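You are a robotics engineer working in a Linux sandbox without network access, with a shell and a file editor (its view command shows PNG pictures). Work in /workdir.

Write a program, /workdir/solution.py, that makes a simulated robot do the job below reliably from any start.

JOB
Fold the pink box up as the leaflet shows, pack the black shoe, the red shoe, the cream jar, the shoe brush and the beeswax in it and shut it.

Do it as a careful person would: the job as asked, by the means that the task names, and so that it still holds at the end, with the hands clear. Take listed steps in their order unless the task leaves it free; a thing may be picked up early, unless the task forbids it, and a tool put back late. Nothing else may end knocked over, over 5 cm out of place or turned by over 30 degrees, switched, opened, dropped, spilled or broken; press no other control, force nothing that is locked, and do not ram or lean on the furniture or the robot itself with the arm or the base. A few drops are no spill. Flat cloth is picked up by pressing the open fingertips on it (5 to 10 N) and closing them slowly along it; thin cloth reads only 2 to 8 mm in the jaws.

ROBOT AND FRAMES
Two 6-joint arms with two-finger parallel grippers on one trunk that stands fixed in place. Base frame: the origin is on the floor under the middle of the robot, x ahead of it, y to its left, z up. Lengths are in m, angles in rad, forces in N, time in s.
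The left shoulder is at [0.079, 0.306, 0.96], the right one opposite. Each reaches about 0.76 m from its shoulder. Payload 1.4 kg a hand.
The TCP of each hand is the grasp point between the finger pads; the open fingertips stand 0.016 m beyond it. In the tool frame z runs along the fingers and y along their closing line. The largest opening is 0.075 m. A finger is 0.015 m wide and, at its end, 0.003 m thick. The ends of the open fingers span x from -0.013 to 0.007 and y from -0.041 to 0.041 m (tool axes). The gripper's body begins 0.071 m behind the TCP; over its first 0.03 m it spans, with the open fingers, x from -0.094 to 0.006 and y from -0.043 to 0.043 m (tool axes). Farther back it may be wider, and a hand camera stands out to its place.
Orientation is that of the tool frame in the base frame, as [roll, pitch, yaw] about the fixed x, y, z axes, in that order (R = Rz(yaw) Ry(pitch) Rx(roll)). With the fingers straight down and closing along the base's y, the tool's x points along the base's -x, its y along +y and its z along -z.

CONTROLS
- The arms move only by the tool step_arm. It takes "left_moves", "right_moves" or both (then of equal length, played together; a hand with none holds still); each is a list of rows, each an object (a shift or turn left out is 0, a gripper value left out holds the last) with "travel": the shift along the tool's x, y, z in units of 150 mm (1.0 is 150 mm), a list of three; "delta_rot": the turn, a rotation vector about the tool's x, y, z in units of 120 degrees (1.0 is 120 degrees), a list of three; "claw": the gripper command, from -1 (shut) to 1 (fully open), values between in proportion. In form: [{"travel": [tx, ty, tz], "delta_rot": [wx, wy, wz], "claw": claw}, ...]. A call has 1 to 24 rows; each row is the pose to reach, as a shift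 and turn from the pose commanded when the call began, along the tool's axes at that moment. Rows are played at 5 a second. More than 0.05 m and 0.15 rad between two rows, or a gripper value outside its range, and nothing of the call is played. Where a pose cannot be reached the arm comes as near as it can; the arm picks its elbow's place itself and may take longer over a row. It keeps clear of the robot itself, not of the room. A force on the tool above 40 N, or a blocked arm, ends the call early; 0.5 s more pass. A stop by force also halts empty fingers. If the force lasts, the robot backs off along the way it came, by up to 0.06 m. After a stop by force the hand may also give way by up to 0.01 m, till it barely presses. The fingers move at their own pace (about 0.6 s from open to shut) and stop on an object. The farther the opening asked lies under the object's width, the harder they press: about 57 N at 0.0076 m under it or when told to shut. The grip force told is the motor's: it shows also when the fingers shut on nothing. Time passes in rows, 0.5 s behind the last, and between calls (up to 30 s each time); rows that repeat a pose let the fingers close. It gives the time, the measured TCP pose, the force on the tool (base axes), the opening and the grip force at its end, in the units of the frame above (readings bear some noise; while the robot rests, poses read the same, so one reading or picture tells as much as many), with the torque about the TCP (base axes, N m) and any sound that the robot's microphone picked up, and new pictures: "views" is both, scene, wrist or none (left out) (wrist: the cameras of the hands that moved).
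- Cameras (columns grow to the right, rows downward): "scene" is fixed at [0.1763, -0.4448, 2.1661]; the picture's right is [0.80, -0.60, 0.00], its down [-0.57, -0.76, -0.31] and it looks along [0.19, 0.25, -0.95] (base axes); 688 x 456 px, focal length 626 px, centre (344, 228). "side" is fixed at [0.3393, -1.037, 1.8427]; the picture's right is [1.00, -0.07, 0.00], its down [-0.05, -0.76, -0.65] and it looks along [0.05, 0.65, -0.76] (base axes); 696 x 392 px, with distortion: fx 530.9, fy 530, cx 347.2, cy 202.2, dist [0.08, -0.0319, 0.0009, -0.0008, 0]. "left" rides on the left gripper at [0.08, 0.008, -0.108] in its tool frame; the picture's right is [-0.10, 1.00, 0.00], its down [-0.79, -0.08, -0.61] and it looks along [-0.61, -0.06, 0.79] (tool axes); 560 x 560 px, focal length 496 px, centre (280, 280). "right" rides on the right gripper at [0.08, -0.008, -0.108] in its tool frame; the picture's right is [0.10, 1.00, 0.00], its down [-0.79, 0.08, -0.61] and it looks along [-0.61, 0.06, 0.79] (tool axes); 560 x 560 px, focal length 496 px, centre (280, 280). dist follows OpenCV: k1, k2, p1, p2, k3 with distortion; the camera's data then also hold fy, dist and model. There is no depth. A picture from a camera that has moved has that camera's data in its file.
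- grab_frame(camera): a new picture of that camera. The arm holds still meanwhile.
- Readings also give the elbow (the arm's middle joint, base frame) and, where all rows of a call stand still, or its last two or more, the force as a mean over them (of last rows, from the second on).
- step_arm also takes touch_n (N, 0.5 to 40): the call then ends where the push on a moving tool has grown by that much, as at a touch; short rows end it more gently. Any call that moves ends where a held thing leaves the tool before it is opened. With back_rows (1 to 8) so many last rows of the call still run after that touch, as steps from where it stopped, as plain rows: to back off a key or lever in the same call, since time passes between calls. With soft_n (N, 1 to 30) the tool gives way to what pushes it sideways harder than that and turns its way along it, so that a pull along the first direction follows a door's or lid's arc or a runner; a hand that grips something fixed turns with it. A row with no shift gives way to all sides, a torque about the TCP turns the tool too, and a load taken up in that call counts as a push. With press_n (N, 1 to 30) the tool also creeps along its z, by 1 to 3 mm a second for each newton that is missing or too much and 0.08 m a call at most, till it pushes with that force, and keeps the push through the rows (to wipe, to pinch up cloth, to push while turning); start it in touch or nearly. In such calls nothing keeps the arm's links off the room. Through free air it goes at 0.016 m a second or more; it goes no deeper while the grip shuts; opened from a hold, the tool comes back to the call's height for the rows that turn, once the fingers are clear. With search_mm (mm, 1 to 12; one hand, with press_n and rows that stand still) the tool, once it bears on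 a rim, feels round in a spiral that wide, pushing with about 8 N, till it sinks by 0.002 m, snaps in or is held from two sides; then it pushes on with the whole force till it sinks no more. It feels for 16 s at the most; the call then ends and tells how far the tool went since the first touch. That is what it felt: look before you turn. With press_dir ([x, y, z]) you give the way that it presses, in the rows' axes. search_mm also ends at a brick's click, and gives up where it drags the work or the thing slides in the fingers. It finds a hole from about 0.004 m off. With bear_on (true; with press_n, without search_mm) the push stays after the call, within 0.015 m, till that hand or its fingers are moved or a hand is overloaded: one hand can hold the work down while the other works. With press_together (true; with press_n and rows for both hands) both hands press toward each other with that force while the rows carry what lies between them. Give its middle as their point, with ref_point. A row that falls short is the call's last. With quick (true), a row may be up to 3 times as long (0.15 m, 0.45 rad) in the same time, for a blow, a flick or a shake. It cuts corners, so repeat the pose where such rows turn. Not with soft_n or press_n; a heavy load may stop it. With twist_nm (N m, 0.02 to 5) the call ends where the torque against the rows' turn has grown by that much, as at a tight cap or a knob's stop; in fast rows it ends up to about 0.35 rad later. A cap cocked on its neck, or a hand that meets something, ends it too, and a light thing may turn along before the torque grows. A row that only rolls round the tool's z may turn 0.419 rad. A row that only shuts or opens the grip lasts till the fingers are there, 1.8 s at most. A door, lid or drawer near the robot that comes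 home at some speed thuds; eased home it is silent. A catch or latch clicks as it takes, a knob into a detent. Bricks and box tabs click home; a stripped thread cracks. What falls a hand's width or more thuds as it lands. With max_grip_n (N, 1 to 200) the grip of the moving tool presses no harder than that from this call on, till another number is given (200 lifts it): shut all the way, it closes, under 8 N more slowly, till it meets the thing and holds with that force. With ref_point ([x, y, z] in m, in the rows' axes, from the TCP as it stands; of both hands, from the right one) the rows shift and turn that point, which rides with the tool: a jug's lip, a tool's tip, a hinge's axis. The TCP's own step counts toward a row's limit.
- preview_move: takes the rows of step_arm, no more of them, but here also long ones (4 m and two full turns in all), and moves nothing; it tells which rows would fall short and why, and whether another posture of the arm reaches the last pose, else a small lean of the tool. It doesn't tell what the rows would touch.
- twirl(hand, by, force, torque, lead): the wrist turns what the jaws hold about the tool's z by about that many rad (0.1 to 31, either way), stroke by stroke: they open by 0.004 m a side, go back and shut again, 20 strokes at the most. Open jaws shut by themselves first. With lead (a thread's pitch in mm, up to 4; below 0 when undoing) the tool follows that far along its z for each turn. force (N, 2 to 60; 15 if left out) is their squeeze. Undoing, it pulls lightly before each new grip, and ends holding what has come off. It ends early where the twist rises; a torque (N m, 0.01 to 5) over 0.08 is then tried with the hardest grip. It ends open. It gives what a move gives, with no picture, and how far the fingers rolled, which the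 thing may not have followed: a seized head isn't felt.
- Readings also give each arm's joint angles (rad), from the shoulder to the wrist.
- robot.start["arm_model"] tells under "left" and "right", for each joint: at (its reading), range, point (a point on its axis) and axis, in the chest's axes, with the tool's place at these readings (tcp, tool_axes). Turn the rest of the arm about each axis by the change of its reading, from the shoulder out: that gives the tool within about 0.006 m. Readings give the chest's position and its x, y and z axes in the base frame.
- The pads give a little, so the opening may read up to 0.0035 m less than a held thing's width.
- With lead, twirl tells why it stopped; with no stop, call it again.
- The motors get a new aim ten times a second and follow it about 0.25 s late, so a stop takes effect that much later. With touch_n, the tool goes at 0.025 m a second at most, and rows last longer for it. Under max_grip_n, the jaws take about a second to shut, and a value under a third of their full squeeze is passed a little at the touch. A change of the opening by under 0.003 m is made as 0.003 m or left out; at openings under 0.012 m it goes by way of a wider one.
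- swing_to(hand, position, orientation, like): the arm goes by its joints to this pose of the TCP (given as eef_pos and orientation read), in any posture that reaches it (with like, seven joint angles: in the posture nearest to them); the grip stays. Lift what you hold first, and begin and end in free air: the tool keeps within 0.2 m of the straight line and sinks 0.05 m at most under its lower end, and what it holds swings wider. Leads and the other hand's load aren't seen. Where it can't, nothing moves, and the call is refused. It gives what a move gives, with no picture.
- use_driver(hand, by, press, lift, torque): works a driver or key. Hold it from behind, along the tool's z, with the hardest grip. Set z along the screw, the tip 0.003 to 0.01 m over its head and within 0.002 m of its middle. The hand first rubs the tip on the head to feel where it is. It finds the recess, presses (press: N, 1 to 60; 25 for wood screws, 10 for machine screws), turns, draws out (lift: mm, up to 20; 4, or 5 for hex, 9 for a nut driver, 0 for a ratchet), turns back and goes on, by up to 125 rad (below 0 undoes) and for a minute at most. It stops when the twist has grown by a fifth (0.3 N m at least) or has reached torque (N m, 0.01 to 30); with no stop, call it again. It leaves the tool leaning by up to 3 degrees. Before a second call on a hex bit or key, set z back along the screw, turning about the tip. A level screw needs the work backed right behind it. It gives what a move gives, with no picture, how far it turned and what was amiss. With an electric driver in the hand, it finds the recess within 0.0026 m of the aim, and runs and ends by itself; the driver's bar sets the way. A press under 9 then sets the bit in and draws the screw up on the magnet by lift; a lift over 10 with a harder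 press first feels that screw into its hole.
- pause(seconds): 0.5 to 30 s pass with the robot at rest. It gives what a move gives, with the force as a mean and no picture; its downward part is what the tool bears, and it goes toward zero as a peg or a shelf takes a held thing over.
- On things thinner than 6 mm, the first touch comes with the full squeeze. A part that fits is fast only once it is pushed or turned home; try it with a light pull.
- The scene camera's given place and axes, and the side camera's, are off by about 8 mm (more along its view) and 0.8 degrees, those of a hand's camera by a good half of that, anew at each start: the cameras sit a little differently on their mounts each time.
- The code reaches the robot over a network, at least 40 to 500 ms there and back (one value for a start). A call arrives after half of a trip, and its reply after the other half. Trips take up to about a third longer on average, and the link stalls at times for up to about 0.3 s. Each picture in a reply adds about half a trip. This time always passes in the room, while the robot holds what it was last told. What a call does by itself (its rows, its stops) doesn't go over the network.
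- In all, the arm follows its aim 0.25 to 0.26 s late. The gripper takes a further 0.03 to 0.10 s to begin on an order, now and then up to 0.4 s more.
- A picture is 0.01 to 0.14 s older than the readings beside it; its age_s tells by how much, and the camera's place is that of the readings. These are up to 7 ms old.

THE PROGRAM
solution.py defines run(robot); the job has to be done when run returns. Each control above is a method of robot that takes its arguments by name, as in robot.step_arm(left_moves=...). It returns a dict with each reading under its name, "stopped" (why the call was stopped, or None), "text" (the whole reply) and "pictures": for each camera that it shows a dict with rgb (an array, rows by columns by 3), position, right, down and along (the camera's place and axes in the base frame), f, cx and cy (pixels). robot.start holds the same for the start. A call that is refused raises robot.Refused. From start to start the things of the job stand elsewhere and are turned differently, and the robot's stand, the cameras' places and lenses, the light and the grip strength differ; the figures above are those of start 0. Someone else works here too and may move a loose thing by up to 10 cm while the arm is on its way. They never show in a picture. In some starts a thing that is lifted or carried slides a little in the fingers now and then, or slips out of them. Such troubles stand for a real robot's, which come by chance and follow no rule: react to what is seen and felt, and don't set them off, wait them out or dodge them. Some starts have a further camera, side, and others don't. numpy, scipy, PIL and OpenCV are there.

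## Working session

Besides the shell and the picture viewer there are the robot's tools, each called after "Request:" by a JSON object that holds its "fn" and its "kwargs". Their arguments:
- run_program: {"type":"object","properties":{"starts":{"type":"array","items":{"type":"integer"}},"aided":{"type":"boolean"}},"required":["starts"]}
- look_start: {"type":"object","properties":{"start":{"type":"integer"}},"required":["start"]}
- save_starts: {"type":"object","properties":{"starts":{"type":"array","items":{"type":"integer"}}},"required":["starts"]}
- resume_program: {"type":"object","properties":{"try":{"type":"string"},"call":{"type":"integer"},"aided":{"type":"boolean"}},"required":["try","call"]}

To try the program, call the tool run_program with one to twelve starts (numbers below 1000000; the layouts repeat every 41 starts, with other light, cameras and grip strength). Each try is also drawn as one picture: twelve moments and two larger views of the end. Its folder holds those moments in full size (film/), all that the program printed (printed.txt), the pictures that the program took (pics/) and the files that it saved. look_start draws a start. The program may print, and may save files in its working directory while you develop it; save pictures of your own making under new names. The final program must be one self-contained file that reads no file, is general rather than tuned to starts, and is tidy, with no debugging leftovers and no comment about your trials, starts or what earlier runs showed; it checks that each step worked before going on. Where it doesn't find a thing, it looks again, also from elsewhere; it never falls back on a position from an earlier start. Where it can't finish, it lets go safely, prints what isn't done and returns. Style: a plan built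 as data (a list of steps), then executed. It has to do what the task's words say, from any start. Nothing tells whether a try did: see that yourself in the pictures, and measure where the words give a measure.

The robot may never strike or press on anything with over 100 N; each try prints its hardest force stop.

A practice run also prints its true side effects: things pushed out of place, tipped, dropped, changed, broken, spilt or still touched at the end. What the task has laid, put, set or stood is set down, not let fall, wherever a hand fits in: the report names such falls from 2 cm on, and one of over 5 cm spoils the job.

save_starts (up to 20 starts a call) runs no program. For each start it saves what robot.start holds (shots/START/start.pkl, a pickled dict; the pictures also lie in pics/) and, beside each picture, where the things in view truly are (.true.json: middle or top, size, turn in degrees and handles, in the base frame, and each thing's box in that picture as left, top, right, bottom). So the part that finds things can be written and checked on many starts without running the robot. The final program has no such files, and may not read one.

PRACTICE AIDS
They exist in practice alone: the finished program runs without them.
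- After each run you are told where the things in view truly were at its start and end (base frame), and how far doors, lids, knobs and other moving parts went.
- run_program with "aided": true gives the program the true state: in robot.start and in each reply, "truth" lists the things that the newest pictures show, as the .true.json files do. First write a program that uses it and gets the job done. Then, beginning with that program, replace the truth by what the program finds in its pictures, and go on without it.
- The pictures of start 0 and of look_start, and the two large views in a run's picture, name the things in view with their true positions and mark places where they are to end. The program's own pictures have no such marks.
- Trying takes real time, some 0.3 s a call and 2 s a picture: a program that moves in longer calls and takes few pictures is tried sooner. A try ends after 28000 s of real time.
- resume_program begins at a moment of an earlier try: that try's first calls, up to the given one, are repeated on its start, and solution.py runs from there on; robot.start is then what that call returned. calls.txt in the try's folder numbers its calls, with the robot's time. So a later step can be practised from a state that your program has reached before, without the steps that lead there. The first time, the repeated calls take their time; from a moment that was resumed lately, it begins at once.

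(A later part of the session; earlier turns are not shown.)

```bash
cd /workdir && cat src/d_see.py src/e_start.py
```

```text
# ---------------------------------------------------------------- seeing

# One finger's outline as its hand camera sees it (tool axes, y counted from the pad).
FINGER = np.array([(-34.28, 0, -24), (-6.22, 0, 15.04), (6.55, 0, 15.04), (6.55, 2.73, 15.04),
                   (6.55, 7.46, -11.94), (6.55, 15.39, -31)])
FINGER_SAMPLES = ((0.05, 0.93, 14), (0.2, 0.8, 4), (0.35, 0.65, 3), (0.12, 0.85, 8), (0.12, 0.9, 10))


class View:
    """One picture, with what the robot read when it was taken."""

    def __init__(self, camera, picture, arm=None):
        self.camera, self.focal = camera, picture["f"]
        self.centre = np.array([picture["cx"], picture["cy"]], float)
        axes = Rotation.from_matrix(np.c_[picture["right"], picture["down"], picture["along"]]).as_matrix()
        self.mount = pose_of(axes, np.array(picture["position"]) * 1000)
        if arm:
            self.mount = inverse(arm.read_pose()) @ self.mount
            self.joints, self.gap = arm.bent_joints(), arm.gap()
        self.rgb = cv2.GaussianBlur(picture["rgb"].astype(np.float32), (0, 0), 0.8)
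        red, green, blue = np.moveaxis(self.rgb, 2, 0)
        self.bright = self.rgb.max(2)
        self.redness, self.blueness = (red - green) / (red + green + 10), (blue - green) / (blue + green + 10)
        lit = np.percentile(self.bright[:len(red) * 2 // 3], 70)
        self.clear = cv2.erode((self.bright > 0.45 * lit).astype(np.uint8), np.ones((5, 5))) > 0
        card = self.clear & (self.redness > 0.1) & (self.redness < 0.24) & (self.blueness > -0.05)
        self.card_redness = np.median(self.redness[card]) if card.sum() > 300 else 0.16
        self.pink = np.clip((self.redness - self.card_redness) / 0.16 + 1, -0.2, 1.2)
        self.clear &= (self.redness < self.card_redness + 0.14) & ((self.pink < 0.4) | (self.blueness > -0.08))

    def pixels(self, points):
        """Where points, given in the camera's frame, fall in the picture."""
        return points[..., :2] / np.maximum(points[..., 2:], 5) * self.focal + self.centre

    def hull(self, points):
        return cv2.convexHull(np.round(np.clip(self.pixels(points), -9000, 9000)).astype(np.int32))


def sample(image, pixels, outside=0.0, order=1):
    return map_coordinates(image, [pixels[..., 1], pixels[..., 0]], order=order, cval=outside, output=np.float32)


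def find_edges(image, usable, pixels, normals, reach, least):
    """Along each normal, the offset of the image's steepest fall, and whether there is one."""
    offsets = np.arange(-reach - 2, reach + 2.1, 0.5)
    spots = pixels[:, None] + normals[:, None] * offsets[:, None]
    values, good = sample(image, spots), sample(usable.astype(np.uint8), spots, order=0)
    fall = (values[:, :-6] - values[:, 6:]) * good[:, :-6] * good[:, 6:] * good[:, 3:-3]
    offsets = offsets[3:-3]
    best = np.clip((fall * (1 - 0.3 * abs(offsets) / reach)).argmax(1), 1, len(offsets) - 2)
    before, peak, after = (fall[np.arange(len(best)), best + i] for i in (-1, 0, 1))
    found = (peak > least) & (before > 0) & (after > 0) & (peak >= 0.95 * np.maximum(before, after))
    return offsets[best] + np.clip(0.25 * (before - after) / np.minimum(before - 2 * peak + after, -1e-6), -0.5, 0.5), found


class World:
    """A Kalman filter over the box's place and creases, the arms' joint offsets and the cameras' mounts."""

    BOX = np.arange(3)
    ANGLE = {name: 3 + i for i, name in enumerate(HINGES)}
    OFFSETS = {"left": np.arange(17, 23), "right": np.arange(23, 29)}
    MOUNT = {"left": np.arange(29, 35), "right": np.arange(35, 41), "scene": np.arange(41, 47)}
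    STAND = {"left": np.arange(47, 52), "right": np.arange(52, 57)}
    JITTER = np.arange(57, 63)
    JITTER_SPREAD = [0.7, 0.7, 0.7, 0.12, 0.12, 0.12]

    def __init__(self):
        joints, mount = [1.0, 1.0, 1.0, 3.0, 3.0, 3.0], [4.5, 4.5, 5.0, 0.35, 0.35, 0.35]
        spread = ([50, 50, 20] + [0.05] * len(HINGES) + joints * 2 + mount * 2 + [8, 8, 14, 0.8, 0.8, 0.8]
                  + [8, 5, 4, 0.5, 0.7] * 2 + self.JITTER_SPREAD)
        self.state, self.covariance = np.zeros(len(spread)), np.diag(np.square(spread))

    def offsets(self, hand):
        return np.radians(self.state[self.OFFSETS[hand]])

    def stand(self, hand, state=None):
        """The small pose by which an arm as a whole stands off its nominal place."""
        foot = shift(60, 300 * SIDE[hand], 960)
        return foot @ nudge(np.r_[(self.state if state is None else state)[self.STAND[hand]], 0]) @ inverse(foot)

    def box(self, state=None):
        x, y, yaw = (self.state if state is None else state)[self.BOX]
        return shift(x, y, TABLE) @ rz(yaw)

    def angle(self, name):
        return self.state[self.ANGLE[name]]

    def panels(self, state=None):
        state = self.state if state is None else state
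        return unfold(self.box(state), {name: state[i] for name, i in self.ANGLE.items()})

    def camera(self, view, state=None):
        state = self.state if state is None else state
        pose = view.mount @ nudge(state[self.MOUNT[view.camera]]) @ nudge(state[self.JITTER])
        if view.camera in HANDS:
            joints = view.joints + np.radians(state[self.OFFSETS[view.camera]])
            pose = self.stand(view.camera, state) @ forward(view.camera, joints) @ pose
        return pose

    def doubt_box(self, shift_by, turn_by):
        self.covariance[self.BOX, self.BOX] += np.square([shift_by, shift_by, turn_by])

    def set_angle(self, name, angle, spread):
        self._reset(self.ANGLE[name], angle, spread)

    def _reset(self, index, value, spread):
        self.state[index] = value
        self.covariance[index, :] = self.covariance[:, index] = 0
        self.covariance[index, index] = np.square(spread)

    def _fit(self, state, active, measure, reaches):
        """Iterate edge search and a robust Gauss-Newton step; gives the state, its covariance and the last misses."""
        prior, state = np.linalg.inv(self.covariance), state.copy()
        for reach in reaches:
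            offset, expected = measure(state, reach)
            misses, slopes = offset(state), np.zeros((0, len(state)))
            if len(misses) < 12:
                return self.state, self.covariance, misses, expected
            slopes = np.zeros((len(misses), len(state)))
            for i in active:
                moved = state.copy()
                moved[i] += 0.01
                slopes[:, i] = (offset(moved) - misses) / 0.01
            scale, step = max(0.7, reach / 5), np.zeros(len(state))
            for _ in range(6):
                weights = 1 / (1 + ((misses + slopes @ step) / scale) ** 2) / (2 * scale) ** 2
                information = prior + slopes.T @ (slopes * weights[:, None])
                step = -np.linalg.solve(information, slopes.T @ (weights * misses) + prior @ (state - self.state))
            state += step
            misses = misses + slopes @ step
        return state, np.linalg.inv(information), misses, expected

    def _accept(self, state, covariance):
        self.state, self.covariance = state, covariance
        self._reset(self.JITTER, 0.0, self.JITTER_SPREAD)

    def see_fingers(self, view):
        """Calibrate a hand camera's mount from the outline of its own fingers."""
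        points = np.concatenate([FINGER[i] + np.linspace(*shares)[:, None] * (FINGER[i + 1] - FINGER[i])
                                 for i, shares in enumerate(FINGER_SAMPLES)]) + (0, view.gap / 2, 0)
        along = np.concatenate([np.tile(unit(FINGER[i + 1] - FINGER[i]), (shares[2], 1))
                                for i, shares in enumerate(FINGER_SAMPLES)])
        points, along = np.r_[points, points * (1, -1, 1)], np.r_[along, -along * (1, -1, 1)]
        index = self.MOUNT[view.camera]

        def pixels(state, at):
            return view.pixels(apply(inverse(view.mount @ nudge(state[index])), at))

        def measure(state, reach):
            start = pixels(state, points)
            normals = unit(pixels(state, points + along) - start) @ [[0, -1], [1, 0]]
            offsets, found = find_edges(-view.bright, view.bright >= 0, start, normals, reach, 25)
            edges = start + normals * offsets[:, None]
            return (lambda trial: ((pixels(trial, points) - edges) * normals).sum(1)[found]), len(points)

        state, covariance, misses, expected = self._fit(self.state, index, measure, (35, 25, 12, 8, 5, 3, 3))
        good = (abs(misses) < 0.8).sum() > 0.7 * expected
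        if good:
            self._accept(state, covariance)
        return good

    def _outline(self, view, state, free):
        """The rim points that stand against the background: per panel, and all their pixels and outward normals."""
        to_camera = inverse(self.camera(view, state))
        poses = {name: to_camera @ pose for name, pose in self.panels(state).items()}
        covered = np.zeros(view.pink.shape, np.uint8)
        for name, pose in poses.items():
            cv2.fillConvexPoly(covered, view.hull(apply(pose, SLABS[name])), 1)
        rims, spots, normals = {}, [], []
        for name, pose in poses.items():
            points, along = RIMS[name]
            eye = inverse(pose)[:3, 3]
            across = unit(np.cross(along, points - eye))
            across *= np.sign((across * np.cross(along, (0, 0, 1))).sum(1))[:, None]
            points = points + np.sign(across[:, 2:]) * (0, 0, CARD / 2)
            seen = apply(pose, points)
            spot = view.pixels(seen)
            normal = unit(view.pixels(apply(pose, points + along)) - spot) @ [[0, -1], [1, 0]]
            normal *= np.sign(((view.pixels(apply(pose, points + across)) - spot) * normal).sum(1))[:, None]
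            keep = seen[:, 2] > 30
            for distance in (2, (2 + free) / 2, free):
                keep &= sample(covered, spot + normal * distance, 1, 0) == 0
            rims[name] = points[keep]
            spots.append(spot[keep])
            normals.append(normal[keep])
        return rims, np.concatenate(spots), np.concatenate(normals)

    def see_box(self, view, start=None, reaches=(14, 8, 5, 3, 3)):
        """Fit the box's outline; gives the share of the outline in view that matches, and takes a good fit over."""
        def measure(state, reach):
            rims, spots, normals = self._outline(view, state, reach + 3)
            offsets, found = find_edges(view.pink, view.clear, spots, normals, reach, 0.3)
            edges = spots + normals * offsets[:, None]

            def offset(trial):
                to_camera, poses = inverse(self.camera(view, trial)), self.panels(trial)
                seen = np.concatenate([apply(to_camera @ poses[name], points) for name, points in rims.items()])
                return ((view.pixels(seen) - edges) * normals).sum(1)[found]

            clear = view.clear.astype(np.uint8)
            return offset, (sample(clear, spots + 4 * normals, 0, 0) * sample(clear, spots - 4 * normals, 0, 0)).sum()

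        loose = [i for i in self.ANGLE.values() if self.covariance[i, i] > 0.01]
        active = np.r_[self.BOX, loose, self.OFFSETS.get(view.camera, []), self.STAND.get(view.camera, []),
                       self.MOUNT[view.camera], self.JITTER].astype(int)
        state, covariance, misses, expected = self._fit(self.state if start is None else start, active, measure, reaches)
        share = (abs(misses) < 1.3).sum() / max(expected, 30)
        if share > 0.6:
            self._accept(state, covariance)
        return share

    def search_box(self, view, shift_by, turn_by, start=None, grain=8.0):
        """The state with the box at the place, within the given ranges, where its outline suits the picture best."""
        state = (self.state if start is None else start).copy()
        poses, box = self.panels(state), self.box(state)
        camera = self.camera(view, state)
        wide = View.__new__(View)
        wide.focal, wide.centre, wide.pink = 300.0, np.array([450.0, 450.0]), np.zeros((900, 900))
        wide.camera, wide.mount, wide.joints = view.camera, view.mount, getattr(view, "joints", None)
        rims, spots, normals = self._outline(wide, state, 8)
        points = np.concatenate([apply(poses[name], rim) for name, rim in rims.items()])
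        outward = np.c_[normals, np.zeros(len(normals))] @ camera[:3, :3].T
        points, outward = points[::3], outward[::3]
        probes = apply(inverse(box), np.concatenate([points + outward * grain * k for k in (-0.7, -2, 0.7, 2)]))
        signs = np.repeat([1, 1, -1, -1], len(points))
        vote = cv2.GaussianBlur(np.where(view.clear, np.clip(2 * view.pink - 1, -1, 1), 0).astype(np.float32), (0, 0), 1.5)
        steps = np.arange(-(shift_by // grain), shift_by // grain + 1) * grain
        shifts = np.array([(x, y, 0) for x in steps for y in steps])
        to_camera, best = inverse(camera), (-np.inf, None)
        for turn in np.arange(-(turn_by // (grain / 2)), turn_by // (grain / 2) + 1) * grain / 2:
            seen = apply(to_camera @ box @ rz(turn), probes) + (shifts @ to_camera[:3, :3].T)[:, None]
            scores = sample(vote, view.pixels(seen), order=0) @ signs
            if scores.max() > best[0]:
                best = scores.max(), (*shifts[scores.argmax(), :2], turn)
        state[self.BOX] += best[1]
        return state


# ---------------------------------------------------------------- finding the blank and calibrating the arms

EYE = np.array([80.0, 0, -108.0])               # a hand camera's place in the tool
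GAZE = unit([-0.39, 0, 0.92])                   # the middle of the part of its picture that the fingers leave free


def upright(hand, point, lean=0.0, tilt=0.0, roll=0.0):
    """The tool's turn over a point: leaning out from the arm's foot, tilted sideways and rolled."""
    return rz(bearing(point[0] - 60, point[1] - 300 * SIDE[hand])) @ ry(-lean) @ rx(tilt) @ rz(roll) @ DOWN


def aimed(turn, target, distance):
    """The tool pose with the given turn whose camera looks at the target."""
    return shift(*(np.asarray(target) - apply(turn, EYE + GAZE * distance))) @ turn


def park(cell, *hands):
    for hand in hands or HANDS:
        arm, place = cell.arms[hand], (200, 560 * SIDE[hand], 990)
        if np.linalg.norm(arm.goal.tool[:3, 3] - place) > 30 or arm.goal.gap < OPEN - 3:
            arm.swing(Pose(shift(*place) @ upright(hand, place), OPEN))


def find_blank(cell):
    world = cell.world
    view = cell.look("scene")
    world.state[world.BOX] = 420, -120, 0
    state = world.search_box(view, 240, 180, grain=16)
    state = world.search_box(view, 20, 8, state, grain=4)
    world.state[world.BOX] = state[world.BOX]
    return world.see_box(view, state, (4, 3, 2, 2)) > 0.6


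def calibration_views(cell, hand, count):
    """Poses as unlike each other as can be from which the hand's camera sees the blank's rim."""
    arm, box, random = cell.arms[hand], cell.world.box(), np.random.default_rng(0)
    corners = apply(box, [(x, y, 0) for x in (-135, 135) for y in (-125, 110, 230)])
    poses = []
    for _ in range(1500):
        target = corners[random.integers(len(corners))]
        turn = upright(hand, target, *random.uniform((-10, -35, -100), (35, 35, 100)))
        pose = Pose(aimed(turn, target, random.uniform(250, 330)), OPEN)
        x, y, z = pose.tool[:3, 3]
        lowest = min(z, apply(pose.tool, EYE)[2])
        if 250 < x < 500 and y * SIDE[hand] > -130 and lowest > TABLE + 110 and Sweep(arm, [pose]).room > 15:
            poses.append(pose)
    joints = np.array([arm.plan(pose)[0] for pose in poses]) * (2, 2, 2, 1.5, 1.5, 0.7)
    chosen = [np.linalg.norm(joints - joints.mean(0), axis=1).argmin()]
    while len(chosen) < count:
        chosen.append(np.linalg.norm(joints[:, None] - joints[chosen], axis=2).min(1).argmax())
    return [poses[i] for i in chosen]


def calibrate(cell, hand, wanted=7):
    """Learn where an arm's fingers truly are from pictures of them and of the flat blank."""
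    arm, world = cell.arms[hand], cell.world
    fingers, matched = False, 0
    for pose in calibration_views(cell, hand, 2 * wanted):
        try:
            arm.swing(pose)
        except cell.robot.Refused:
            continue
        view = cell.look(hand)
        fingers = fingers or world.see_fingers(view)
        if matched < 2:
            matched += world.see_box(view, world.search_box(view, 48, 8), (30, 20, 14, 8, 5, 3, 3)) > 0.6
        else:
            matched += world.see_box(view) > 0.6
        if fingers and matched >= wanted:
            break
    park(cell, hand)
    return fingers and matched >= wanted
```

```bash
cd /workdir && cat src/f_plan.py src/g_fold.py dev.py y2.py mk.sh dry.py fit1.py
```

```text
# ---------------------------------------------------------------- arranging the two arms

FINGER_END = 6.3            # half the width of a fingertip
HOLD = 22.0                 # N with which a hand holds the blank down
ENOUGH = 22.0               # more room than this is worth nothing


class Finger:
    """One finger, steered in the cross-section of a crease: x outward and z up from the hinge line."""

    def __init__(self, arm, frame, sense, along, pitch):
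        self.arm, self.frame, self.sense, self.along, self.pitch = arm, frame, sense, along, pitch

    def spot(self, gap, inner=False):
        return np.array([-FINGER_END * np.sign(self.pitch), self.sense * (gap if inner else -gap) / 2, TIP])

    def at(self, x, z, lean, gap, force=(0, 0), inner=False):
        """The outer finger's tip, or the inner one's, at a point; lean tips the hand outward."""
        spot = self.spot(gap, inner)
        turn = ry(lean) @ rz(90 * self.sense) @ DOWN @ ry(self.pitch)
        return Pose(self.frame @ shift(x, self.along, z) @ turn @ shift(*-spot), gap,
                    self.frame[:3, :3] @ (force[0], 0, force[1]), spot)

    def place(self):
        return apply(inverse(self.frame) @ self.arm.tool(), self.arm.goal.at)[::2]

    def push(self):
        return (self.arm.push() @ self.frame[:3, :3])[::2]


class Hold:
    """Both open fingertips pressing the blank to the table."""

    def __init__(self, arm, box, spot, roll, lean, gap=OPEN):
        self.arm, self.gap = arm, gap
        self.frame, self.turn = box @ shift(*spot, CARD), rz(roll) @ DOWN @ ry(lean)
        self.spot = np.array([-FINGER_END * np.sign(lean), 0, TIP])

    def at(self, height, press=0.0, aside=(0, 0, 0)):
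        return Pose(self.frame @ shift(z=height) @ self.turn @ shift(*-self.spot), self.gap,
                    np.add((0, 0, -press), aside), self.spot)


class Sweep:
    """The room that an arm has on a way, and the balls that it fills there as it stands and as it is commanded."""

    def __init__(self, arm, poses, obstacles=()):
        self.room, self.balls = ENOUGH, []
        for pose in poses:
            expected, command, margin = arm.plan(pose)
            strain = inverse(forward(arm.hand, expected)) @ forward(arm.hand, command)
            self.room = min(self.room, 100 * margin, 100 - np.linalg.norm(strain[:3, 3]))
            if self.room < 0:
                return
            real, aimed = (balls(arm.hand, q, pose.gap) for q in (expected, command))
            self.balls.append((real, aimed))
            self.room = min(self.room, beam_clearance(real), beam_clearance(aimed), hand_height(pose.tool, pose.gap))
            if len(obstacles):
                self.room = min(self.room, hand_clearance(pose.tool, pose.gap, obstacles) + 3)
        self.balls = np.array(self.balls)

    def beside(self, hold):
        """The room between the arms while the hold is taken, with this hand at its start, and while it is kept."""
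        mine = np.r_[self.balls, self.balls[:1].repeat(len(hold.balls) - 1, 0)]
        others = np.r_[hold.balls[-1:].repeat(len(self.balls), 0), hold.balls[:-1]]
        return (np.linalg.norm(mine[:, :, :, None] - others[:, :, None], axis=-1) - RADII[:, None] - RADII).min()


def arrange(ways, holds, obstacles=()):
    """The best pair of a working way and a hold by the other hand. Both come as (choice, poses, cost)."""
    def usable(options):
        sweeps = [(choice, Sweep(choice.arm, poses, obstacles), cost) for choice, poses, cost in options]
        return sorted([option for option in sweeps if option[1].room > 0], key=lambda option: option[2] - option[1].room)

    best, holds = (-np.inf, None, None), usable(holds)
    for way, sweep, cost in usable(ways):
        for hold, held, hold_cost in holds:
            bound = min(sweep.room, held.room) - cost - hold_cost
            if hold.arm is not way.arm and bound > best[0]:
                score = min(bound, sweep.beside(held) - cost - hold_cost)
                best = max(best, (score, way, hold), key=lambda option: option[0])
    return best


# ---------------------------------------------------------------- folding

def crease_frame(world, name):
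    return world.panels()[PANELS[name][0]] @ CREASE[name]


def raised(world, *ignored):
    """Points on the rims of the panels that stand off the table."""
    rims = [apply(pose, RIMS[name][0]) for name, pose in world.panels().items() if name not in ignored]
    points = np.concatenate(rims)
    return points[points[:, 2] > TABLE + 12]


def holds(cell, spots, rolls, cost=lambda spot: 0.0):
    box = cell.world.box()
    options = [(Hold(arm, box, spot, roll + flip, lean), cost(spot) + abs(lean) / 15)
               for arm in cell.arms.values() for spot in spots for roll in rolls for flip in (0, 180)
               for lean in (-30, -15, 0, 15)]
    return [(hold, [hold.at(65), hold.at(32), hold.at(0), hold.at(0, HOLD)], cost) for hold, cost in options]


def take_places(cell, way, hover, hold):
    """Bring the working hand over its place and the other one down on the blank; gives how the blank has moved."""
    world, before = cell.world, cell.world.box()
    park(cell, hold.arm.hand)
    way.arm.swing(hover)
    world.doubt_box(3, 1)
    world.see_box(cell.look(way.arm.hand))
    moved = world.box() @ inverse(before)
    way.frame, hold.frame = moved @ way.frame, moved @ hold.frame
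    hold.arm.swing(hold.at(65))
    hold.arm.move(hold.at(10))
    hold.arm.settle(1.5)
    hold.arm.move(hold.at(0), hold.at(0, HOLD), step=5)


def leave_places(cell, way, hold):
    hold.arm.move(hold.at(0), step=8)
    hold.arm.move(hold.at(65))
    park(cell, hold.arm.hand, way.arm.hand)


class SideStroke(Finger):
    """The outer finger's pad lifts a side wall by its edge and pushes it over."""

    WIDTH, YIELD, LEAN = 41.1, 5.7, 8.0

    def beside(self, height, force=(0, 0), off=5.0):
        return self.at(self.WIDTH + off, height - CARD / 2, self.LEAN, self.WIDTH + 16, force)

    def along_arc(self, angle, rest, overlap, most=7.5):
        """The pose with the wall at an angle, its edge so far up the pad, and the force that this takes."""
        need = self.YIELD * np.clip((angle - rest) / (18 + 0.4 * rest), 0, 1)
        gap = np.interp(angle, (30, 80), (self.WIDTH + 16, 24))
        if angle <= 90:
            inward = min(most, max(need, 2.0) / max(sin(angle), 0.01))
            lift = (need - inward * sin(angle)) / max(cos(angle), 0.3)
            x, z = self.WIDTH * cos(angle) + CARD / 2 * sin(angle), self.WIDTH * sin(angle) - CARD / 2 * cos(angle)
            return self.at(x - overlap * sin(self.LEAN), z - overlap, self.LEAN, gap, (-inward, lift))
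        radius = self.WIDTH - overlap
        x, z = radius * cos(angle) + CARD / 2 * sin(angle), radius * sin(angle) - CARD / 2 * cos(angle)
        return self.at(x, z, self.LEAN, gap, need * self.WIDTH / radius * np.array([-sin(angle), cos(angle)]))

    def outline(self):
        return [self.beside(60), self.along_arc(20, 0, 0, 10.5), self.along_arc(50, 5, 3), self.along_arc(90, 25, 10),
                self.along_arc(140, 25, 10)]


def side_options(cell, name):
    frame, outward = crease_frame(cell.world, name), np.sign(CREASE[name][0, 3])
    strokes = [SideStroke(arm, frame, sense, 0, pitch) for arm in cell.arms.values() for sense in (1, -1)
               for pitch in (-30, -20, -10, 0, 10, 20)]
    return ([(stroke, stroke.outline(), abs(stroke.pitch) / 8) for stroke in strokes],
            holds(cell, [(-outward * x, 0) for x in (50, 70, 95)], (-35, -15, 0, 15, 35)),
            raised(cell.world, name, name.replace("side", "front ear"), name.replace("side", "back ear")))


def touch_table(finger, above, down):
    """Set the fingertip on the table, and take the height read there for the table's."""
    finger.arm.move(above)
    finger.arm.settle()
    finger.arm.move(Pose(down.tool, down.gap, at=down.at), down, step=5)
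    error = apply(finger.arm.tool(), down.at)[2] - apply(down.tool, down.at)[2]
    if -1.5 < error < 4:
        finger.frame = shift(z=error) @ finger.frame


def fold_side(cell, name):
    score, stroke, hold = arrange(*side_options(cell, name))
    note(name, score, stroke, hold)
    arm = stroke.arm
    take_places(cell, stroke, stroke.beside(60), hold)
    touch_table(stroke, stroke.beside(10), stroke.beside(0, (0, -2)))
    show("down", stroke)
    arm.move(stroke.beside(0, (-3, -2), 0), stroke.beside(0, (-10.5, -1), 0), step=6)
    show("push", stroke)
    for angle in range(6, 34, 3):
        arm.move(stroke.along_arc(angle, 0, 0, 10.5), step=3)
        show(angle, stroke)
        if stroke.place()[1] > stroke.WIDTH * sin(21) - CARD / 2 or stroke.push()[0] > -4:
            break
    if stroke.push()[0] > -4:
        arm.move(stroke.at(0, 25, stroke.LEAN, arm.goal.gap))
    arm.move(stroke.beside(12), step=12)
    show("rel", stroke)
    touch_table(stroke, stroke.beside(8), stroke.beside(0, (0, -2)))
    arm.move(stroke.beside(0, (-3, -2), 0), stroke.beside(0, (-7.5, -1), 0), step=6)
    show("push", stroke)
    arm.move(*[stroke.along_arc(angle, 5, 3) for angle in range(10, 56, 5)], step=3)
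    show("up", stroke)
    arm.move(stroke.beside(25), stroke.beside(7), step=10)
    show("rel", stroke)
    arm.move(*[stroke.along_arc(angle, 25, 10) for angle in range(25, 91, 5)], step=5)
    show("90", stroke)
    arm.move(*[stroke.along_arc(angle, 25, 10) for angle in range(100, 141, 10)], step=5)
    cell.call("pause", seconds=6)
    show("140", stroke)
    arm.move(*[stroke.along_arc(angle, 180, 10) for angle in (130, 110, 90)], stroke.at(14, 31, stroke.LEAN, 40), step=8)
    arm.move(stroke.at(14, 60, stroke.LEAN, 40), stroke.beside(60))
    show("rel", stroke)
    leave_places(cell, stroke, hold)
    cell.world.set_angle(name, 81, 5)


class EarStroke:
    """The shut fingers push an ear round its upright crease."""

    RADIUS, HEIGHT, REACH, FORCE = 34.0, 27.0, 14.0, 1.9

    def __init__(self, arm, world, name, turn):
        self.arm, self.frame = arm, world.box()
        hinge = inverse(self.frame) @ crease_frame(world, name)
        self.hinge = hinge[:3, 3] + hinge[:3, 1] * (35 - hinge[2, 3]) / hinge[2, 1]
        self.start, self.inward = hinge[:3, 0], np.array([-np.sign(hinge[0, 3]), 0, 0])
        self.turn = inverse(rz(world.state[2])) @ turn
        section = [(x, y, 0) for x in (np.interp(TIP - self.REACH, FINGER_Z, FINGER_EDGE), FINGER_END) for y in (-5, 5)]
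        self.section = apply(self.turn, np.subtract(section, (0, 0, self.REACH)))

    def at(self, angle, pushing=True, lift=0.0):
        along = self.start * cos(angle) + self.inward * sin(angle)
        normal = self.inward * cos(angle) - self.start * sin(angle)
        middle = self.section.mean(0)
        tip = self.hinge + along * (self.RADIUS - middle @ along) - normal * ((self.section @ normal).max() + CARD / 2)
        tool = self.frame @ shift(*tip[:2], self.HEIGHT + lift) @ self.turn @ shift(z=-TIP)
        return Pose(tool, 0.0, self.frame[:3, :3] @ normal * self.FORCE * pushing)

    def outline(self):
        return [self.at(-20, False, 45), self.at(-20, False), self.at(40), self.at(100), self.at(155)]


def ear_options(cell, name):
    world, outward = cell.world, np.sign(CREASE[name][0, 3])
    point = crease_frame(world, name)[:3, 3]
    options = [(EarStroke(arm, world, name, upright(hand, point, lean, tilt, roll)), np.hypot(lean, tilt) / 6)
               for hand, arm in cell.arms.items() for roll in (-90, -45, 0, 45, 90)
               for lean, tilt in ((0, 0), (15, 0), (0, 15), (0, -15))]
    return ([(stroke, stroke.outline(), cost) for stroke, cost in options],
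            holds(cell, [(-outward * x, 0) for x in (50, 75)], (-45, 0, 45, 90)),
            raised(world, name, PANELS[name][0]))


def fold_ear(cell, name):
    score, stroke, hold = arrange(*ear_options(cell, name))
    note(name, score, stroke, hold)
    arm = stroke.arm
    take_places(cell, stroke, Pose(stroke.at(-20, False, 45).tool, OPEN), hold)
    arm.move(stroke.at(-20, False, 45), stroke.at(-20, False, 45), stroke.at(-20, False, 20))
    arm.settle(1.5)
    arm.move(stroke.at(-20, False), *[stroke.at(angle) for angle in range(5, 156, 15)], step=6)
    cell.call("pause", seconds=4)
    show("over", stroke)
    arm.move(*[stroke.at(angle, False) for angle in range(140, 64, -15)], stroke.at(65, False, 30), stroke.at(-20, False, 45), step=10)
    show("rel", stroke)
    leave_places(cell, stroke, hold)
    cell.world.set_angle(name, 80, 8)


import pickle, base64, sys
np.set_printoptions(precision=1, suppress=True, linewidth=200)
SHORT = {'pink box '+k: v for k, v in {'left side':'SL','right side':'SR','left front ear':'FL','right front ear':'FR','left back ear':'BL','right back ear':'BR','front wall':'FW','wall top':'WT','inner wall':'IW','back wall':'BW','lid':'LID','left lid wing':'WL','right lid wing':'WR','lid flap':'FLAP'}.items()}
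class DEV: truth = {}; seen = []; calls = 0; cell = None; resume = None; views = []
def _take(r):
    if r.get('truth'): DEV.seen = [t['name'] for t in r['truth']]
    for t in r.get('truth') or []: DEV.truth[t['name']] = t
_call = Cell.call
def _devcall(s, name, **a):
    DEV.calls += 1; DEV.cell = s
    try: r = _call(s, name, **a)
    except s.robot.Refused as e: print('  REFUSED', name, str(e)[:200]); raise
    _take(r)
    for l in r['text'].split('\n'):
        if name != 'preview_move' and not l.startswith(('left_', 'right_', 'time', 'chest', 'taken', 'stops so far', 'left joints allow', 'right joints allow')) and l.strip(): print('  !!', l[:200])
    return r
Cell.call = _devcall
_look = Cell.look
def _devlook(s, camera):
    v = _look(s, camera); w = s.world
    pickle.dump(dict(camera=camera, focal=v.focal, centre=v.centre, mount=v.mount, joints=getattr(v, 'joints', None), gap=getattr(v, 'gap', None), state=w.state, cov=w.covariance, truth=dict(DEV.truth), seen=DEV.seen, call=DEV.calls, rgb=v.raw), open('view_%03d.pkl' % DEV.calls, 'wb'))
    return v
Cell.look = _devlook
_vinit = View.__init__
def _devview(s, camera, picture, arm=None): _vinit(s, camera, picture, arm); s.raw = picture['rgb']
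View.__init__ = _devview
def now(name):
    k = 'pink box '+name.replace(' wing', ' lid wing'); return DEV.truth[k]['now'] if k in DEV.seen else np.nan
def hinges(): return ' '.join('%s%.0f' % (v, DEV.truth[k]['now']) for k, v in SHORT.items() if k in DEV.seen and abs(DEV.truth[k]['now']) > 0.5)
def truebox():
    b = DEV.truth.get('pink box'); return '%.0f %.0f z%.0f yaw%.0f t%s' % (*np.array(b['centre'])*1000, b['yaw'], b['tilt']) if b else ''
def checkpoint(cell, name):
    d = dict(world=cell.world.__dict__, arms={h: {k: (v.__dict__ if k == 'goal' else v) for k, v in a.__dict__.items() if k != 'cell'} for h, a in cell.arms.items()}, calls=DEV.calls, truth=DEV.truth, extra={k: v for k, v in cell.__dict__.items() if k not in ('robot', 'readings', 'world', 'arms')})
    pickle.dump(d, open('ck_%s.pkl' % name, 'wb')); print('CHECKPOINT', name, 'call', DEV.calls, 't%.0f' % cell.readings['time'])
def begin(robot):
    _take(robot.start); cell = Cell(robot)
    if DEV.resume:
        d = pickle.loads(base64.b64decode(DEV.resume)); cell.world.__dict__.update(d['world']); DEV.calls = d['calls']; DEV.truth = {**d['truth'], **DEV.truth}; cell.__dict__.update(d['extra'])
        for h, a in d['arms'].items():
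            g = Pose(None); g.__dict__.update(a['goal']); cell.arms[h].__dict__.update(a, goal=g)
    return cell
_play = Cell.play
def _devplay(s, rows, **o):
    ok = _play(s, rows, **o)
    if not ok and getattr(DEV, 'strict', False): raise Stuck('stopped')
    return ok
Cell.play = _devplay
def note(name, score, way, hold=None):
    print('==', name, 'score %.0f' % score, way.arm.hand, {k: v for k, v in way.__dict__.items() if isinstance(v, (int, float))}, hold and (apply(inverse(DEV.cell.world.box()) @ hold.frame, (0,0,0))[:2], hold.turn[:3,2].round(2).tolist()))
def show(tag, f):
    if isinstance(f, Finger): print(' ', tag, 'tip', f.place(), 'P', f.push(), 'g%.0f' % f.arm.gap(), hinges())
    else: print(' ', tag, 'miss', (f.arm.tool()-f.arm.goal.tool)[:3,3], 'P', f.arm.push(), 'g%.0f' % f.arm.gap(), hinges())
def scene(cell):
    w = cell.world; w.doubt_box(5, 2); s = w.see_box(cell.look('scene'), None, (5, 4, 3, 2, 2)); print('scene %.2f' % s, w.state[:3], ' '.join('%s%.0f' % (v, w.angle(k[9:].replace('lid wing', 'wing'))) for k, v in SHORT.items() if abs(w.angle(k[9:].replace('lid wing', 'wing'))) > 1), '|', truebox(), hinges())
def slide(cell, hand, goal, spot, press=10, mu=0.38):
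    arm, w = cell.arms[hand], cell.world; box = w.box()
    turn = rz(-(w.state[2]+bearing(goal[0,0],goal[1,0]))/2) @ upright(hand, apply(box, (*spot,0)))
    at = lambda b, z, f=(0,0,0): Pose(b @ shift(*spot, z+TIP) @ turn, OPEN, f)
    way = unit(apply(goal, (*spot,0))-apply(box, (*spot,0)))*mu*press
    arm.swing(at(box, 70)); arm.move(at(box, 15)); arm.settle(); arm.move(at(box, 3), at(box, 3, (0,0,-press)), step=6)
    arm.move(at(box, 3, way+(0,0,-press)), at(goal, 3, way+(0,0,-press)), step=10, turn=3)
    arm.move(at(goal, 3, (0,0,-press)), at(goal, 3), at(goal, 90)); park(cell)
    w.state[:3] = goal[0,3], goal[1,3], bearing(goal[0,0],goal[1,0]); w.doubt_box(30, 10); v = cell.look('scene'); print('slid %.2f' % w.see_box(v, w.search_box(v, 40, 20, grain=4), (4,3,2,2)), w.state[:3], truebox())
def run(robot):
    cell = begin(robot); DEV.strict = True; w = cell.world
    slide(cell, 'right', shift(380, -75, TABLE), (0, 0))
    for n in ('left side', 'right side'): fold_side(cell, n); scene(cell); checkpoint(cell, n.replace(' ', '_'))
    for n in ('left front ear', 'right front ear', 'left back ear', 'right back ear'): fold_ear(cell, n); scene(cell)
    checkpoint(cell, 'ears')
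#!/bin/bash
# ./mk.sh X.py [checkpoint.pkl]
cd /workdir; cat src/*.py dev.py $1 > solution.py
if [ -n "$2" ]; then echo "DEV.resume = '$(base64 -w0 $2)'" >> solution.py; python3 -c "import pickle;print('call',pickle.load(open('$2','rb'))['calls'])"; fi
python3 -m py_compile solution.py
import pickle,sys,time
exec(''.join(open('src/'+f).read() for f in sorted(__import__('os').listdir('src')) if f.endswith('.py')))
np.set_printoptions(precision=1,suppress=True,linewidth=200)
class R: start=pickle.load(open('shots/18/start.pkl','rb'))
cell=Cell(R()); w=cell.world
exec(open('dry.py').read())
from scipy.optimize import minimize
D=pickle.load(open('runs/055_start7/probes.pkl','rb')); rows=[]
for q,g,Lc,Lq,Lg,t in D:
    if 'every row' in t: y=0
    elif 'other arm' in t and 'no clear posture' in t: y=1
    else: continue
    rows.append((q,g,Lc,Lg,y))
for i,(k,q,Lc,t) in enumerate(pickle.load(open('runs/041_start21/probes.pkl','rb'))):
    if k=='body': continue
    if 'every row' in t: y=0
    elif 'other arm' in t and 'no clear posture' in t: y=1
    else: continue
    rows.append((q,75,Lc,(75,0)[int(k[3])],y))
Y=np.array([r[4] for r in rows]); print(len(D),len(Y),Y.mean())
FR=np.array([links('right',r[0]) for r in rows]); FL=np.array([links('left',r[2]) for r in rows]); GR=np.array([r[1] for r in rows],float); GL=np.array([r[3] for r in rows],float)
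pickle.dump((Y,FR,FL,GR,GL),open('v/probe_frames.pkl','wb'))
c=np.array([(np.linalg.norm(balls('right',r[0],r[1])[:,None]-balls('left',r[2],r[3]),axis=2)-RADII[:,None]-RADII).min() for r in rows])
for lo,hi in ((-99,-15),(-15,-10),(-10,-5),(-5,0),(0,5),(5,10),(10,15),(15,20),(20,30),(30,50),(50,999)):
    m=(c>lo)&(c<=hi); print(lo,hi,m.sum(),'%.2f'%Y[m].mean())
```

View /workdir/start0/pics/000_scene.png

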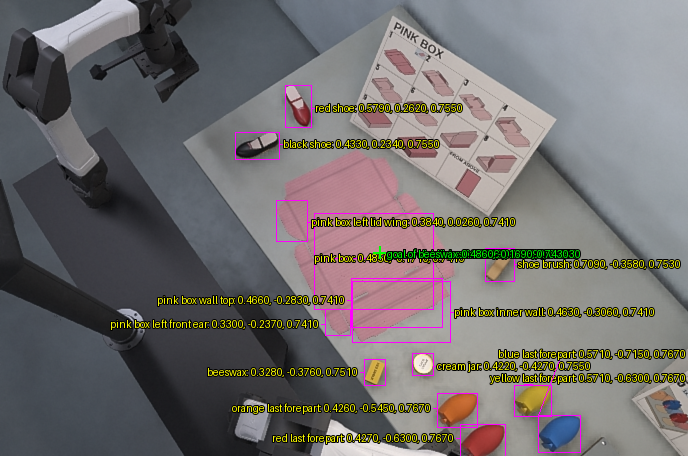

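```bash
cd /workdir && cat > fit2.py <<'E'
exec(open('dry.py').read())
from scipy.optimize import minimize
Y,FR,FL,GR,GL=pickle.load(open('v/probe_frames.pkl','rb'))
print(len(Y),Y.mean())
# link, centre, radius, mirror(y), jaw
B=[(6,c[:3],c[3],1,1) for c in JAW_BALLS.tolist()]
B+=[(6,(-92,38,-74),9,1,0),(6,(-42,38,-82),13,1,0),(6,(-4,32,-79),9,1,0),(6,(-88,0,-74),10,0,0),(6,(-36,0,-110),27,0,0),(6,(-38,0,-165),29,0,0),(6,(-40,0,-138),27,0,0),(6,(15,0,-118),7,0,0),(6,(52,0,-125),9,0,0),(6,(82,0,-127),13,0,0),
 (3,(4,0,0),42,0,0),(3,(72,0,68),37,0,0),(3,(41,0,29),36,0,0),(3,(5,20,0),25,1,0),(3,(74,0,35),32,0,0),(4,(-25,0,0),28,0,0),
 (2,(205,0,58),34,0,0),(2,(170,0,58),34,0,0),(2,(135,0,58),34,0,0),(2,(100,0,58),34,0,0),(2,(65,0,50),36,0,0),(2,(30,0,30),38,0,0),(2,(0,0,0),45,0,0),
 (1,(0,0,200),34,0,0),(1,(0,0,140),34,0,0),(1,(0,0,80),34,0,0),(1,(0,0,10),45,0,0)]
def build(B):
    idx=[];sg=[]
    for i,b in enumerate(B):
        idx.append(i);sg.append(1)
        if b[3]: idx.append(i);sg.append(-1)
    return np.array(idx),np.array(sg)
idx,sg=build(B); link=np.array([B[i][0] for i in idx]); jaw=np.array([B[i][4] for i in idx])
P0=np.array([[*b[1],b[2]] for b in B],float); free=np.ones_like(P0); free[[not b[3] for b in B],1]=0
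def centres(P,F,G):
    c=np.repeat(P[idx,:3][None],len(F),0).copy(); c[:,:,1]=(c[:,:,1]+jaw*G[:,None]/2)*sg
    R=F[:,link,:3,:3]; return np.einsum('nkij,nkj->nki',R,c)+F[:,link,:3,3],R
def clear(P,sel):
    a,Ra=centres(P,FR[sel],GR[sel]); b,Rb=centres(P,FL[sel],GL[sel]); r=P[idx,3]
    d=np.sqrt(np.maximum((a*a).sum(2)[:,:,None]+(b*b).sum(2)[:,None]-2*a@b.transpose(0,2,1),1e-6)); return d-r[:,None]-r,d,a,b,Ra,Rb
def loss(x,sel,T,S,lam):
    P=P0+x.reshape(P0.shape)*free; c,d,a,b,Ra,Rb=clear(P,sel)
    m=c.min((1,2)); e=np.exp(-(c-m[:,None,None])/T); Z=e.sum((1,2)); s=m-T*np.log(Z); W=e/Z[:,None,None]
    y=Y[sel]; z=np.where(y==1,s,-s)/S; p=1/(1+np.exp(np.clip(z,-40,40))); eps=0.003
    L=-np.log(eps+p).sum(); g=(p*(1-p)/(eps+p))*np.where(y==1,1,-1)/S
    W=W*g[:,None,None]; Wd=W/d
    ga=a*Wd.sum(2)[:,:,None]-Wd@b; gb=b*Wd.sum(1)[:,:,None]-Wd.transpose(0,2,1)@a
    gl=np.einsum('nkij,nki->kj',Ra,ga)+np.einsum('nkij,nki->kj',Rb,gb); gl[:,1]*=sg
    gr=-W.sum((0,2))-W.sum((0,1)); G=np.zeros_like(P0); np.add.at(G,idx,np.c_[gl,gr])
    return L+lam*(x*x).sum(),(G*free).ravel()+2*lam*x
def report(P,sel):
    c=clear(P,sel)[0].min((1,2)); y=Y[sel]
    print(' '.join('%d..%d:%d/%d'%(lo,hi,y[(c>lo)&(c<=hi)].sum(),((c>lo)&(c<=hi)).sum()) for lo,hi in ((-99,-10),(-10,-5),(-5,0),(0,5),(5,10),(10,15),(15,20),(20,30),(30,50),(50,999))))
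rng=np.random.default_rng(0); tr=rng.random(len(Y))<0.8
for name,sel in (('train',tr),('all',np.ones(len(Y),bool))):
    x=np.zeros(P0.size)
    for T,S in ((3,8),(1.5,4),(0.7,2.5)):
        x=minimize(loss,x,args=(sel,T,S,0.004),jac=True,method='L-BFGS-B',options=dict(maxiter=60)).x
    P=P0+x.reshape(P0.shape)*free; print(name); report(P,sel)
    if name=='train': report(P,~tr)
for b,p in zip(B,P): print(b[0],p.round(0),b[3],b[4])
pickle.dump((B,P),open('v/ballfit.pkl','wb'))
E
time python3 fit2.py; cat y3.py
```

```text
3528 0.356859410430839
def run(robot):
    cell = begin(robot); arm = cell.arms['right']; L = cell.arms['left']; rng = np.random.default_rng(1); D = []
    def rand(h, lo, hi, tilt):
        while True:
            T = shift(*rng.uniform(lo, hi)); T = T @ upright(h, T[:3,3], rng.uniform(-tilt*.6, tilt), rng.uniform(-tilt, tilt), rng.uniform(-115, 115))
            q, m = solve(h, T)
            if m > 0.05 and beam_clearance(balls(h, q, 75)) > 12: return T, q
    def dense(h, q, g):
        f = links(h, q); return np.r_[balls(h, q, g), [apply(f[2], (x, 0, x*.3)) for x in (0, 35, 100, 160, 220)], [apply(f[1], (0, 0, z)) for z in (100, 160, 220)]]
    R = np.r_[RADII, [40]*8]
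    for k in range(44):
        arm.swing(Pose(shift(330, -420, 900) @ DOWN, (75, 0, 40)[k % 3]))
        while True:
            T, q = rand('left', (230,-150,800), (520,100,840), 32)
            if hand_height(T, 75) < 30 or apply(links('left', q)[4], (0,0,0))[0] > 560: continue
            try: L.swing(Pose(T, (75, 0)[k % 2])); break
            except (robot.Refused, Stuck): pass
        B = dense('left', L.command, L.goal.gap); n = 0
        for i in range(3000):
            T, q = rand('right', (220,-220,730), (540,120,850), 42)
            c = (np.linalg.norm(dense('right', q, arm.goal.gap)[:,None]-B, axis=2)-R[:,None]-R).min()
            if not -15 < c < 30: continue
            way = inverse(forward('right', arm.command)) @ T
            t = robot.preview_move(right_moves=[{"travel": (way[:3,3]/150).tolist(), "delta_rot": (turn_of(way)/120).tolist()}])['text']
            D.append((q, arm.goal.gap, L.command.copy(), L.joints(), L.goal.gap, t)); n += 1
            if n == 70: break
        pickle.dump(D, open('probes.pkl', 'wb'))Traceback (most recent call last):
  File "/workdir/fit2.py", line 42, in <module>
    x=minimize(loss,x,args=(sel,T,S,0.004),jac=True,method='L-BFGS-B',options=dict(maxiter=60)).x
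      ~~~~~~~~^^^^^^^^^^^^^^^^^^^^^^^^^^^^^^^^^^^^^^^^^^^^^^^^^^^^^^^^^^^^^^^^^^^^^^^^^^^^^^^^^
    res = _minimize_lbfgsb(fun, x0, args, jac, bounds,
                           callback=callback, **options)
    sf = _prepare_scalar_function(fun, x0, jac=jac, args=args, epsilon=eps,
                                  bounds=bounds,
                                  finite_diff_rel_step=finite_diff_rel_step,
                                  workers=workers)
    sf = ScalarFunction(fun, x0, args, grad, hess,
                        finite_diff_rel_step, bounds, epsilon=epsilon,
                        workers=workers)
    self._update_fun()
    ~~~~~~~~~~~~~~~~^^
    fx = self._wrapped_fun(self.x)
    fx = self.f(np.copy(x), *self.args)
    self._compute_if_needed(x, *args)
    ~~~~~~~~~~~~~~~~~~~~~~~^^^^^^^^^^
    fg = self.fun(x, *args)
  File "/workdir/fit2.py", line 26, in loss
    P=P0+x.reshape(P0.shape)*free; c,d,a,b,Ra,Rb=clear(P,sel)
                                                 ~~~~~^^^^^^^
  File "/workdir/fit2.py", line 23, in clear
    a,Ra=centres(P,FR[sel],GR[sel]); b,Rb=centres(P,FL[sel],GL[sel]); r=P[idx,3]
         ~~~~~~~^^^^^^^^^^^^^^^^^^^
  File "/workdir/fit2.py", line 21, in centres
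    R=F[:,link,:3,:3]; return np.einsum('nkij,nkj->nki',R,c)+F[:,link,:3,3],R
                              ~~~~~~~~~~~~~~~~~~~~~~~~~~~~~~^~~~~~~~~~~~~~~
ValueError: operands could not be broadcast together with shapes (2808,39,3) (39,2808,3) 

real	0m0.439s
user	0m0.472s
sys	0m0.109s
```

```bash
cd /workdir && sed -i 's/R=F\[:,link,:3,:3\]; return np.einsum(.nkij,nkj->nki.,R,c)+F\[:,link,:3,3\],R/F=F[:,link]; R=F[:,:,:3,:3]; return np.einsum("nkij,nkj->nki",R,c)+F[:,:,:3,3],R/' fit2.py && time python3 fit2.py
```

```text
3528 0.356859410430839
train
-99..-10:628/631 -10..-5:168/175 -5..0:147/204 0..5:53/186 5..10:14/246 10..15:1/282 15..20:0/293 20..30:0/402 30..50:1/208 50..999:0/181
-99..-10:145/145 -10..-5:41/47 -5..0:38/59 0..5:12/62 5..10:8/61 10..15:1/65 15..20:0/74 20..30:1/109 30..50:1/56 50..999:0/42
all
-99..-10:762/764 -10..-5:219/225 -5..0:191/258 0..5:68/252 5..10:14/301 10..15:1/372 15..20:1/333 20..30:1/521 30..50:2/280 50..999:0/222
6 [ 7.  1.  9. -1.] 1 1
6 [-15.  19. -19.  -0.] 1 1
6 [-65.  32. -50.   0.] 1 1
6 [ 16.   9. -53.   2.] 1 1
6 [-93.  50. -69.   1.] 1 0
6 [-59.  50. -92.  -2.] 1 0
6 [-12.  48. -81.  -2.] 1 0
6 [-103.    0.  -84.    2.] 0 0
6 [ -28.    0. -133.   26.] 0 0
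6 [ -40.    0. -165.   28.] 0 0
6 [ -54.    0. -153.   30.] 0 0
6 [  10.    0. -118.   -2.] 0 0
6 [  47.    0. -128.    2.] 0 0
6 [  87.    0. -125.    9.] 0 0
3 [10.  0.  0. 52.] 0 0
3 [78.  0. 60. 37.] 0 0
3 [57.  0. 59. 36.] 0 0
3 [-5. 29.  7. 26.] 1 0
3 [72.  0. 38. 34.] 0 0
4 [ -4.   0. -16.  33.] 0 0
2 [212.   0.  52.  43.] 0 0
2 [175.   0.  53.  36.] 0 0
2 [143.   0.  75.  41.] 0 0
2 [100.   0.  59.  33.] 0 0
2 [25.  0. 68. 80.] 0 0
2 [30.  0. 30. 38.] 0 0
2 [-4.  0.  2. 62.] 0 0
1 [  0.   0. 200.  34.] 0 0
1 [  0.   0. 140.  34.] 0 0
1 [ 0.  0. 80. 34.] 0 0
1 [ 0.  0. 10. 45.] 0 0
real	1m0.926s
user	1m25.633s
sys	0m10.734s
```

```bash
cd /workdir && python3 - <<'E'
s=open('fit2.py').read()
s=s.replace("options=dict(maxiter=60)","options=dict(maxiter=80),bounds=[(4-p,None) if j==3 else (None,None) for row in P0 for j,p in enumerate(row)]")
s=s.replace(",\n (1,(0,0,200),34,0,0),(1,(0,0,140),34,0,0),(1,(0,0,80),34,0,0),(1,(0,0,10),45,0,0)]","]").replace("(2,(30,0,30),38,0,0),","").replace("(('train',tr),('all',np.ones(len(Y),bool)))","(('all',np.ones(len(Y),bool)),)")
open('fit2.py','w').write(s)
E
python3 fit2.py
```

```text
3528 0.356859410430839
all
-99..-10:768/769 -10..-5:214/224 -5..0:182/257 0..5:61/277 5..10:24/328 10..15:5/358 15..20:2/279 20..30:1/496 30..50:1/305 50..999:0/234
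6 [  6. -10.  20.   4.] 1 1
6 [-15.   9. -26.   4.] 1 1
6 [-29.  20. -69.   4.] 1 1
6 [ 13.   8. -52.   4.] 1 1
6 [-87.  49. -66.   4.] 1 0
6 [-46.  26. -89.   4.] 1 0
6 [  -7.   32. -100.    4.] 1 0
6 [-97.   0. -74.   4.] 0 0
6 [ -32.    0. -118.   13.] 0 0
6 [ -38.    0. -165.   29.] 0 0
6 [ -32.    0. -137.   27.] 0 0
6 [   5.    0. -119.    4.] 0 0
6 [  42.    0. -134.    4.] 0 0
6 [  90.    0. -125.    6.] 0 0
3 [10.  0. -1. 52.] 0 0
3 [80.  0. 59. 37.] 0 0
3 [55.  0. 61. 34.] 0 0
3 [-5. 27.  6. 28.] 1 0
3 [73.  0. 32. 36.] 0 0
4 [  7.   0. -10.  38.] 0 0
2 [210.   0.  50.  40.] 0 0
2 [174.   0.  52.  35.] 0 0
2 [144.   0.  74.  41.] 0 0
2 [100.   0.  58.  33.] 0 0
2 [25.  0. 69. 80.] 0 0
2 [-4.  0.  3. 63.] 0 0
```

```bash
cd /workdir && python3 - <<'E'
s=open('src/a_geom.py').read()
a=s.index('JAW_BALLS = ');b=s.index('RADII = ')
s=s[:a]+'''JAW_BALLS = np.array([(7, 1, 9, 0), (-15, 19, -19, 0), (-65, 32, -50, 0), (16, 9, -53, 2)])
ARM_BALLS = ((6, (-93, 50, -69), 1), (6, (-93, -50, -69), 1), (6, (-59, 50, -92), 0), (6, (-59, -50, -92), 0),
             (6, (-12, 48, -81), 0), (6, (-12, -48, -81), 0), (6, (-103, 0, -84), 2), (6, (-28, 0, -133), 26),
             (6, (-40, 0, -165), 28), (6, (-54, 0, -153), 30), (6, (10, 0, -118), 0), (6, (47, 0, -128), 2),
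             (6, (87, 0, -125), 9), (4, (-4, 0, -16), 33), (3, (10, 0, 0), 52), (3, (78, 0, 60), 37),
             (3, (57, 0, 59), 36), (3, (-5, 29, 7), 26), (3, (-5, -29, 7), 26), (3, (72, 0, 38), 34),
             (2, (212, 0, 52), 43), (2, (175, 0, 53), 36), (2, (143, 0, 75), 41), (2, (100, 0, 59), 33),
             (2, (25, 0, 68), 80), (2, (-4, 0, 2), 62))
'''+s[b:]
s=s.replace("(np.linalg.norm(beyond, axis=1) - RADII).min()","(np.linalg.norm(beyond, axis=1) - np.maximum(RADII, 8)).min()")
open('src/a_geom.py','w').write(s)
s=open('src/f_plan.py').read()
s=s.replace("""        return (np.linalg.norm(mine[:, :, :, None] - others[:, :, None], axis=-1) - RADII[:, None] - RADII).min()""","""        distances = np.linalg.norm(mine[:, :, :, None] - others[:, :, None], axis=-1)
        return (distances - np.maximum(RADII[:, None] + RADII, 10)).min()""")
open('src/f_plan.py','w').write(s)
E
cat scan1.py
```

```text
exec(open('dry.py').read())
import itertools, multiprocessing as mp
def side_way(f, L=41.1, R=10.5):
    return [f.at(L+5, 70, 8, L+12), f.at(L, -1.5, 8, L+12, (-R, -1)), f.at(L*.7+1, L*.7-1, 8, L+2, (-7.5, 1)), f.at(1.5, L-10, 8, 24, (-7.5, 0)), f.at(-23, 21, 8, 24, (-4.5, -5.5))]
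def ev(a):
    x, y, b = a; box = shift(x, y, TABLE) @ rz(b); F = box @ CREASE['right side']
    ways = [(f, side_way(f), abs(p)/8) for arm in cell.arms.values() for s in (1, -1) for p in (-30, -15, 0, 15, 30) for f in [Finger(arm, F, s, 0, p)]]
    holds = [(h, [h.at(70), h.at(0, HOLD)], abs(l)/15+abs(r)/15) for arm in cell.arms.values() for sx in (-55, -90) for r in (-35, 0, 35) for r0 in (0, 180) for l in (-30, -15, 0, 15, 30) for h in [Hold(arm, box, (sx, 0), r+r0, l)]]
    s, f, h = arrange(ways, holds)
    return (s, f.arm.hand[0]) if f else (-99, '-')
if __name__ == '__main__':
    X, Y, B = (320, 350, 380, 410, 440), (-120, -60, 0, 60, 120), range(0, 181, 15)
    t = time.time(); A = list(itertools.product(X, Y, B)); R = dict(zip(A, mp.get_context('fork').Pool(2).map(ev, A))); print(time.time()-t)
    print('          ', *['%4d' % b for b in B])
    for x in X:
        for y in Y: print('%4d %4d ' % (x, y), *['%3.0f%s' % R[x, y, b] if R[x, y, b][0] > -20 else '   .' for b in B])
        print()
```

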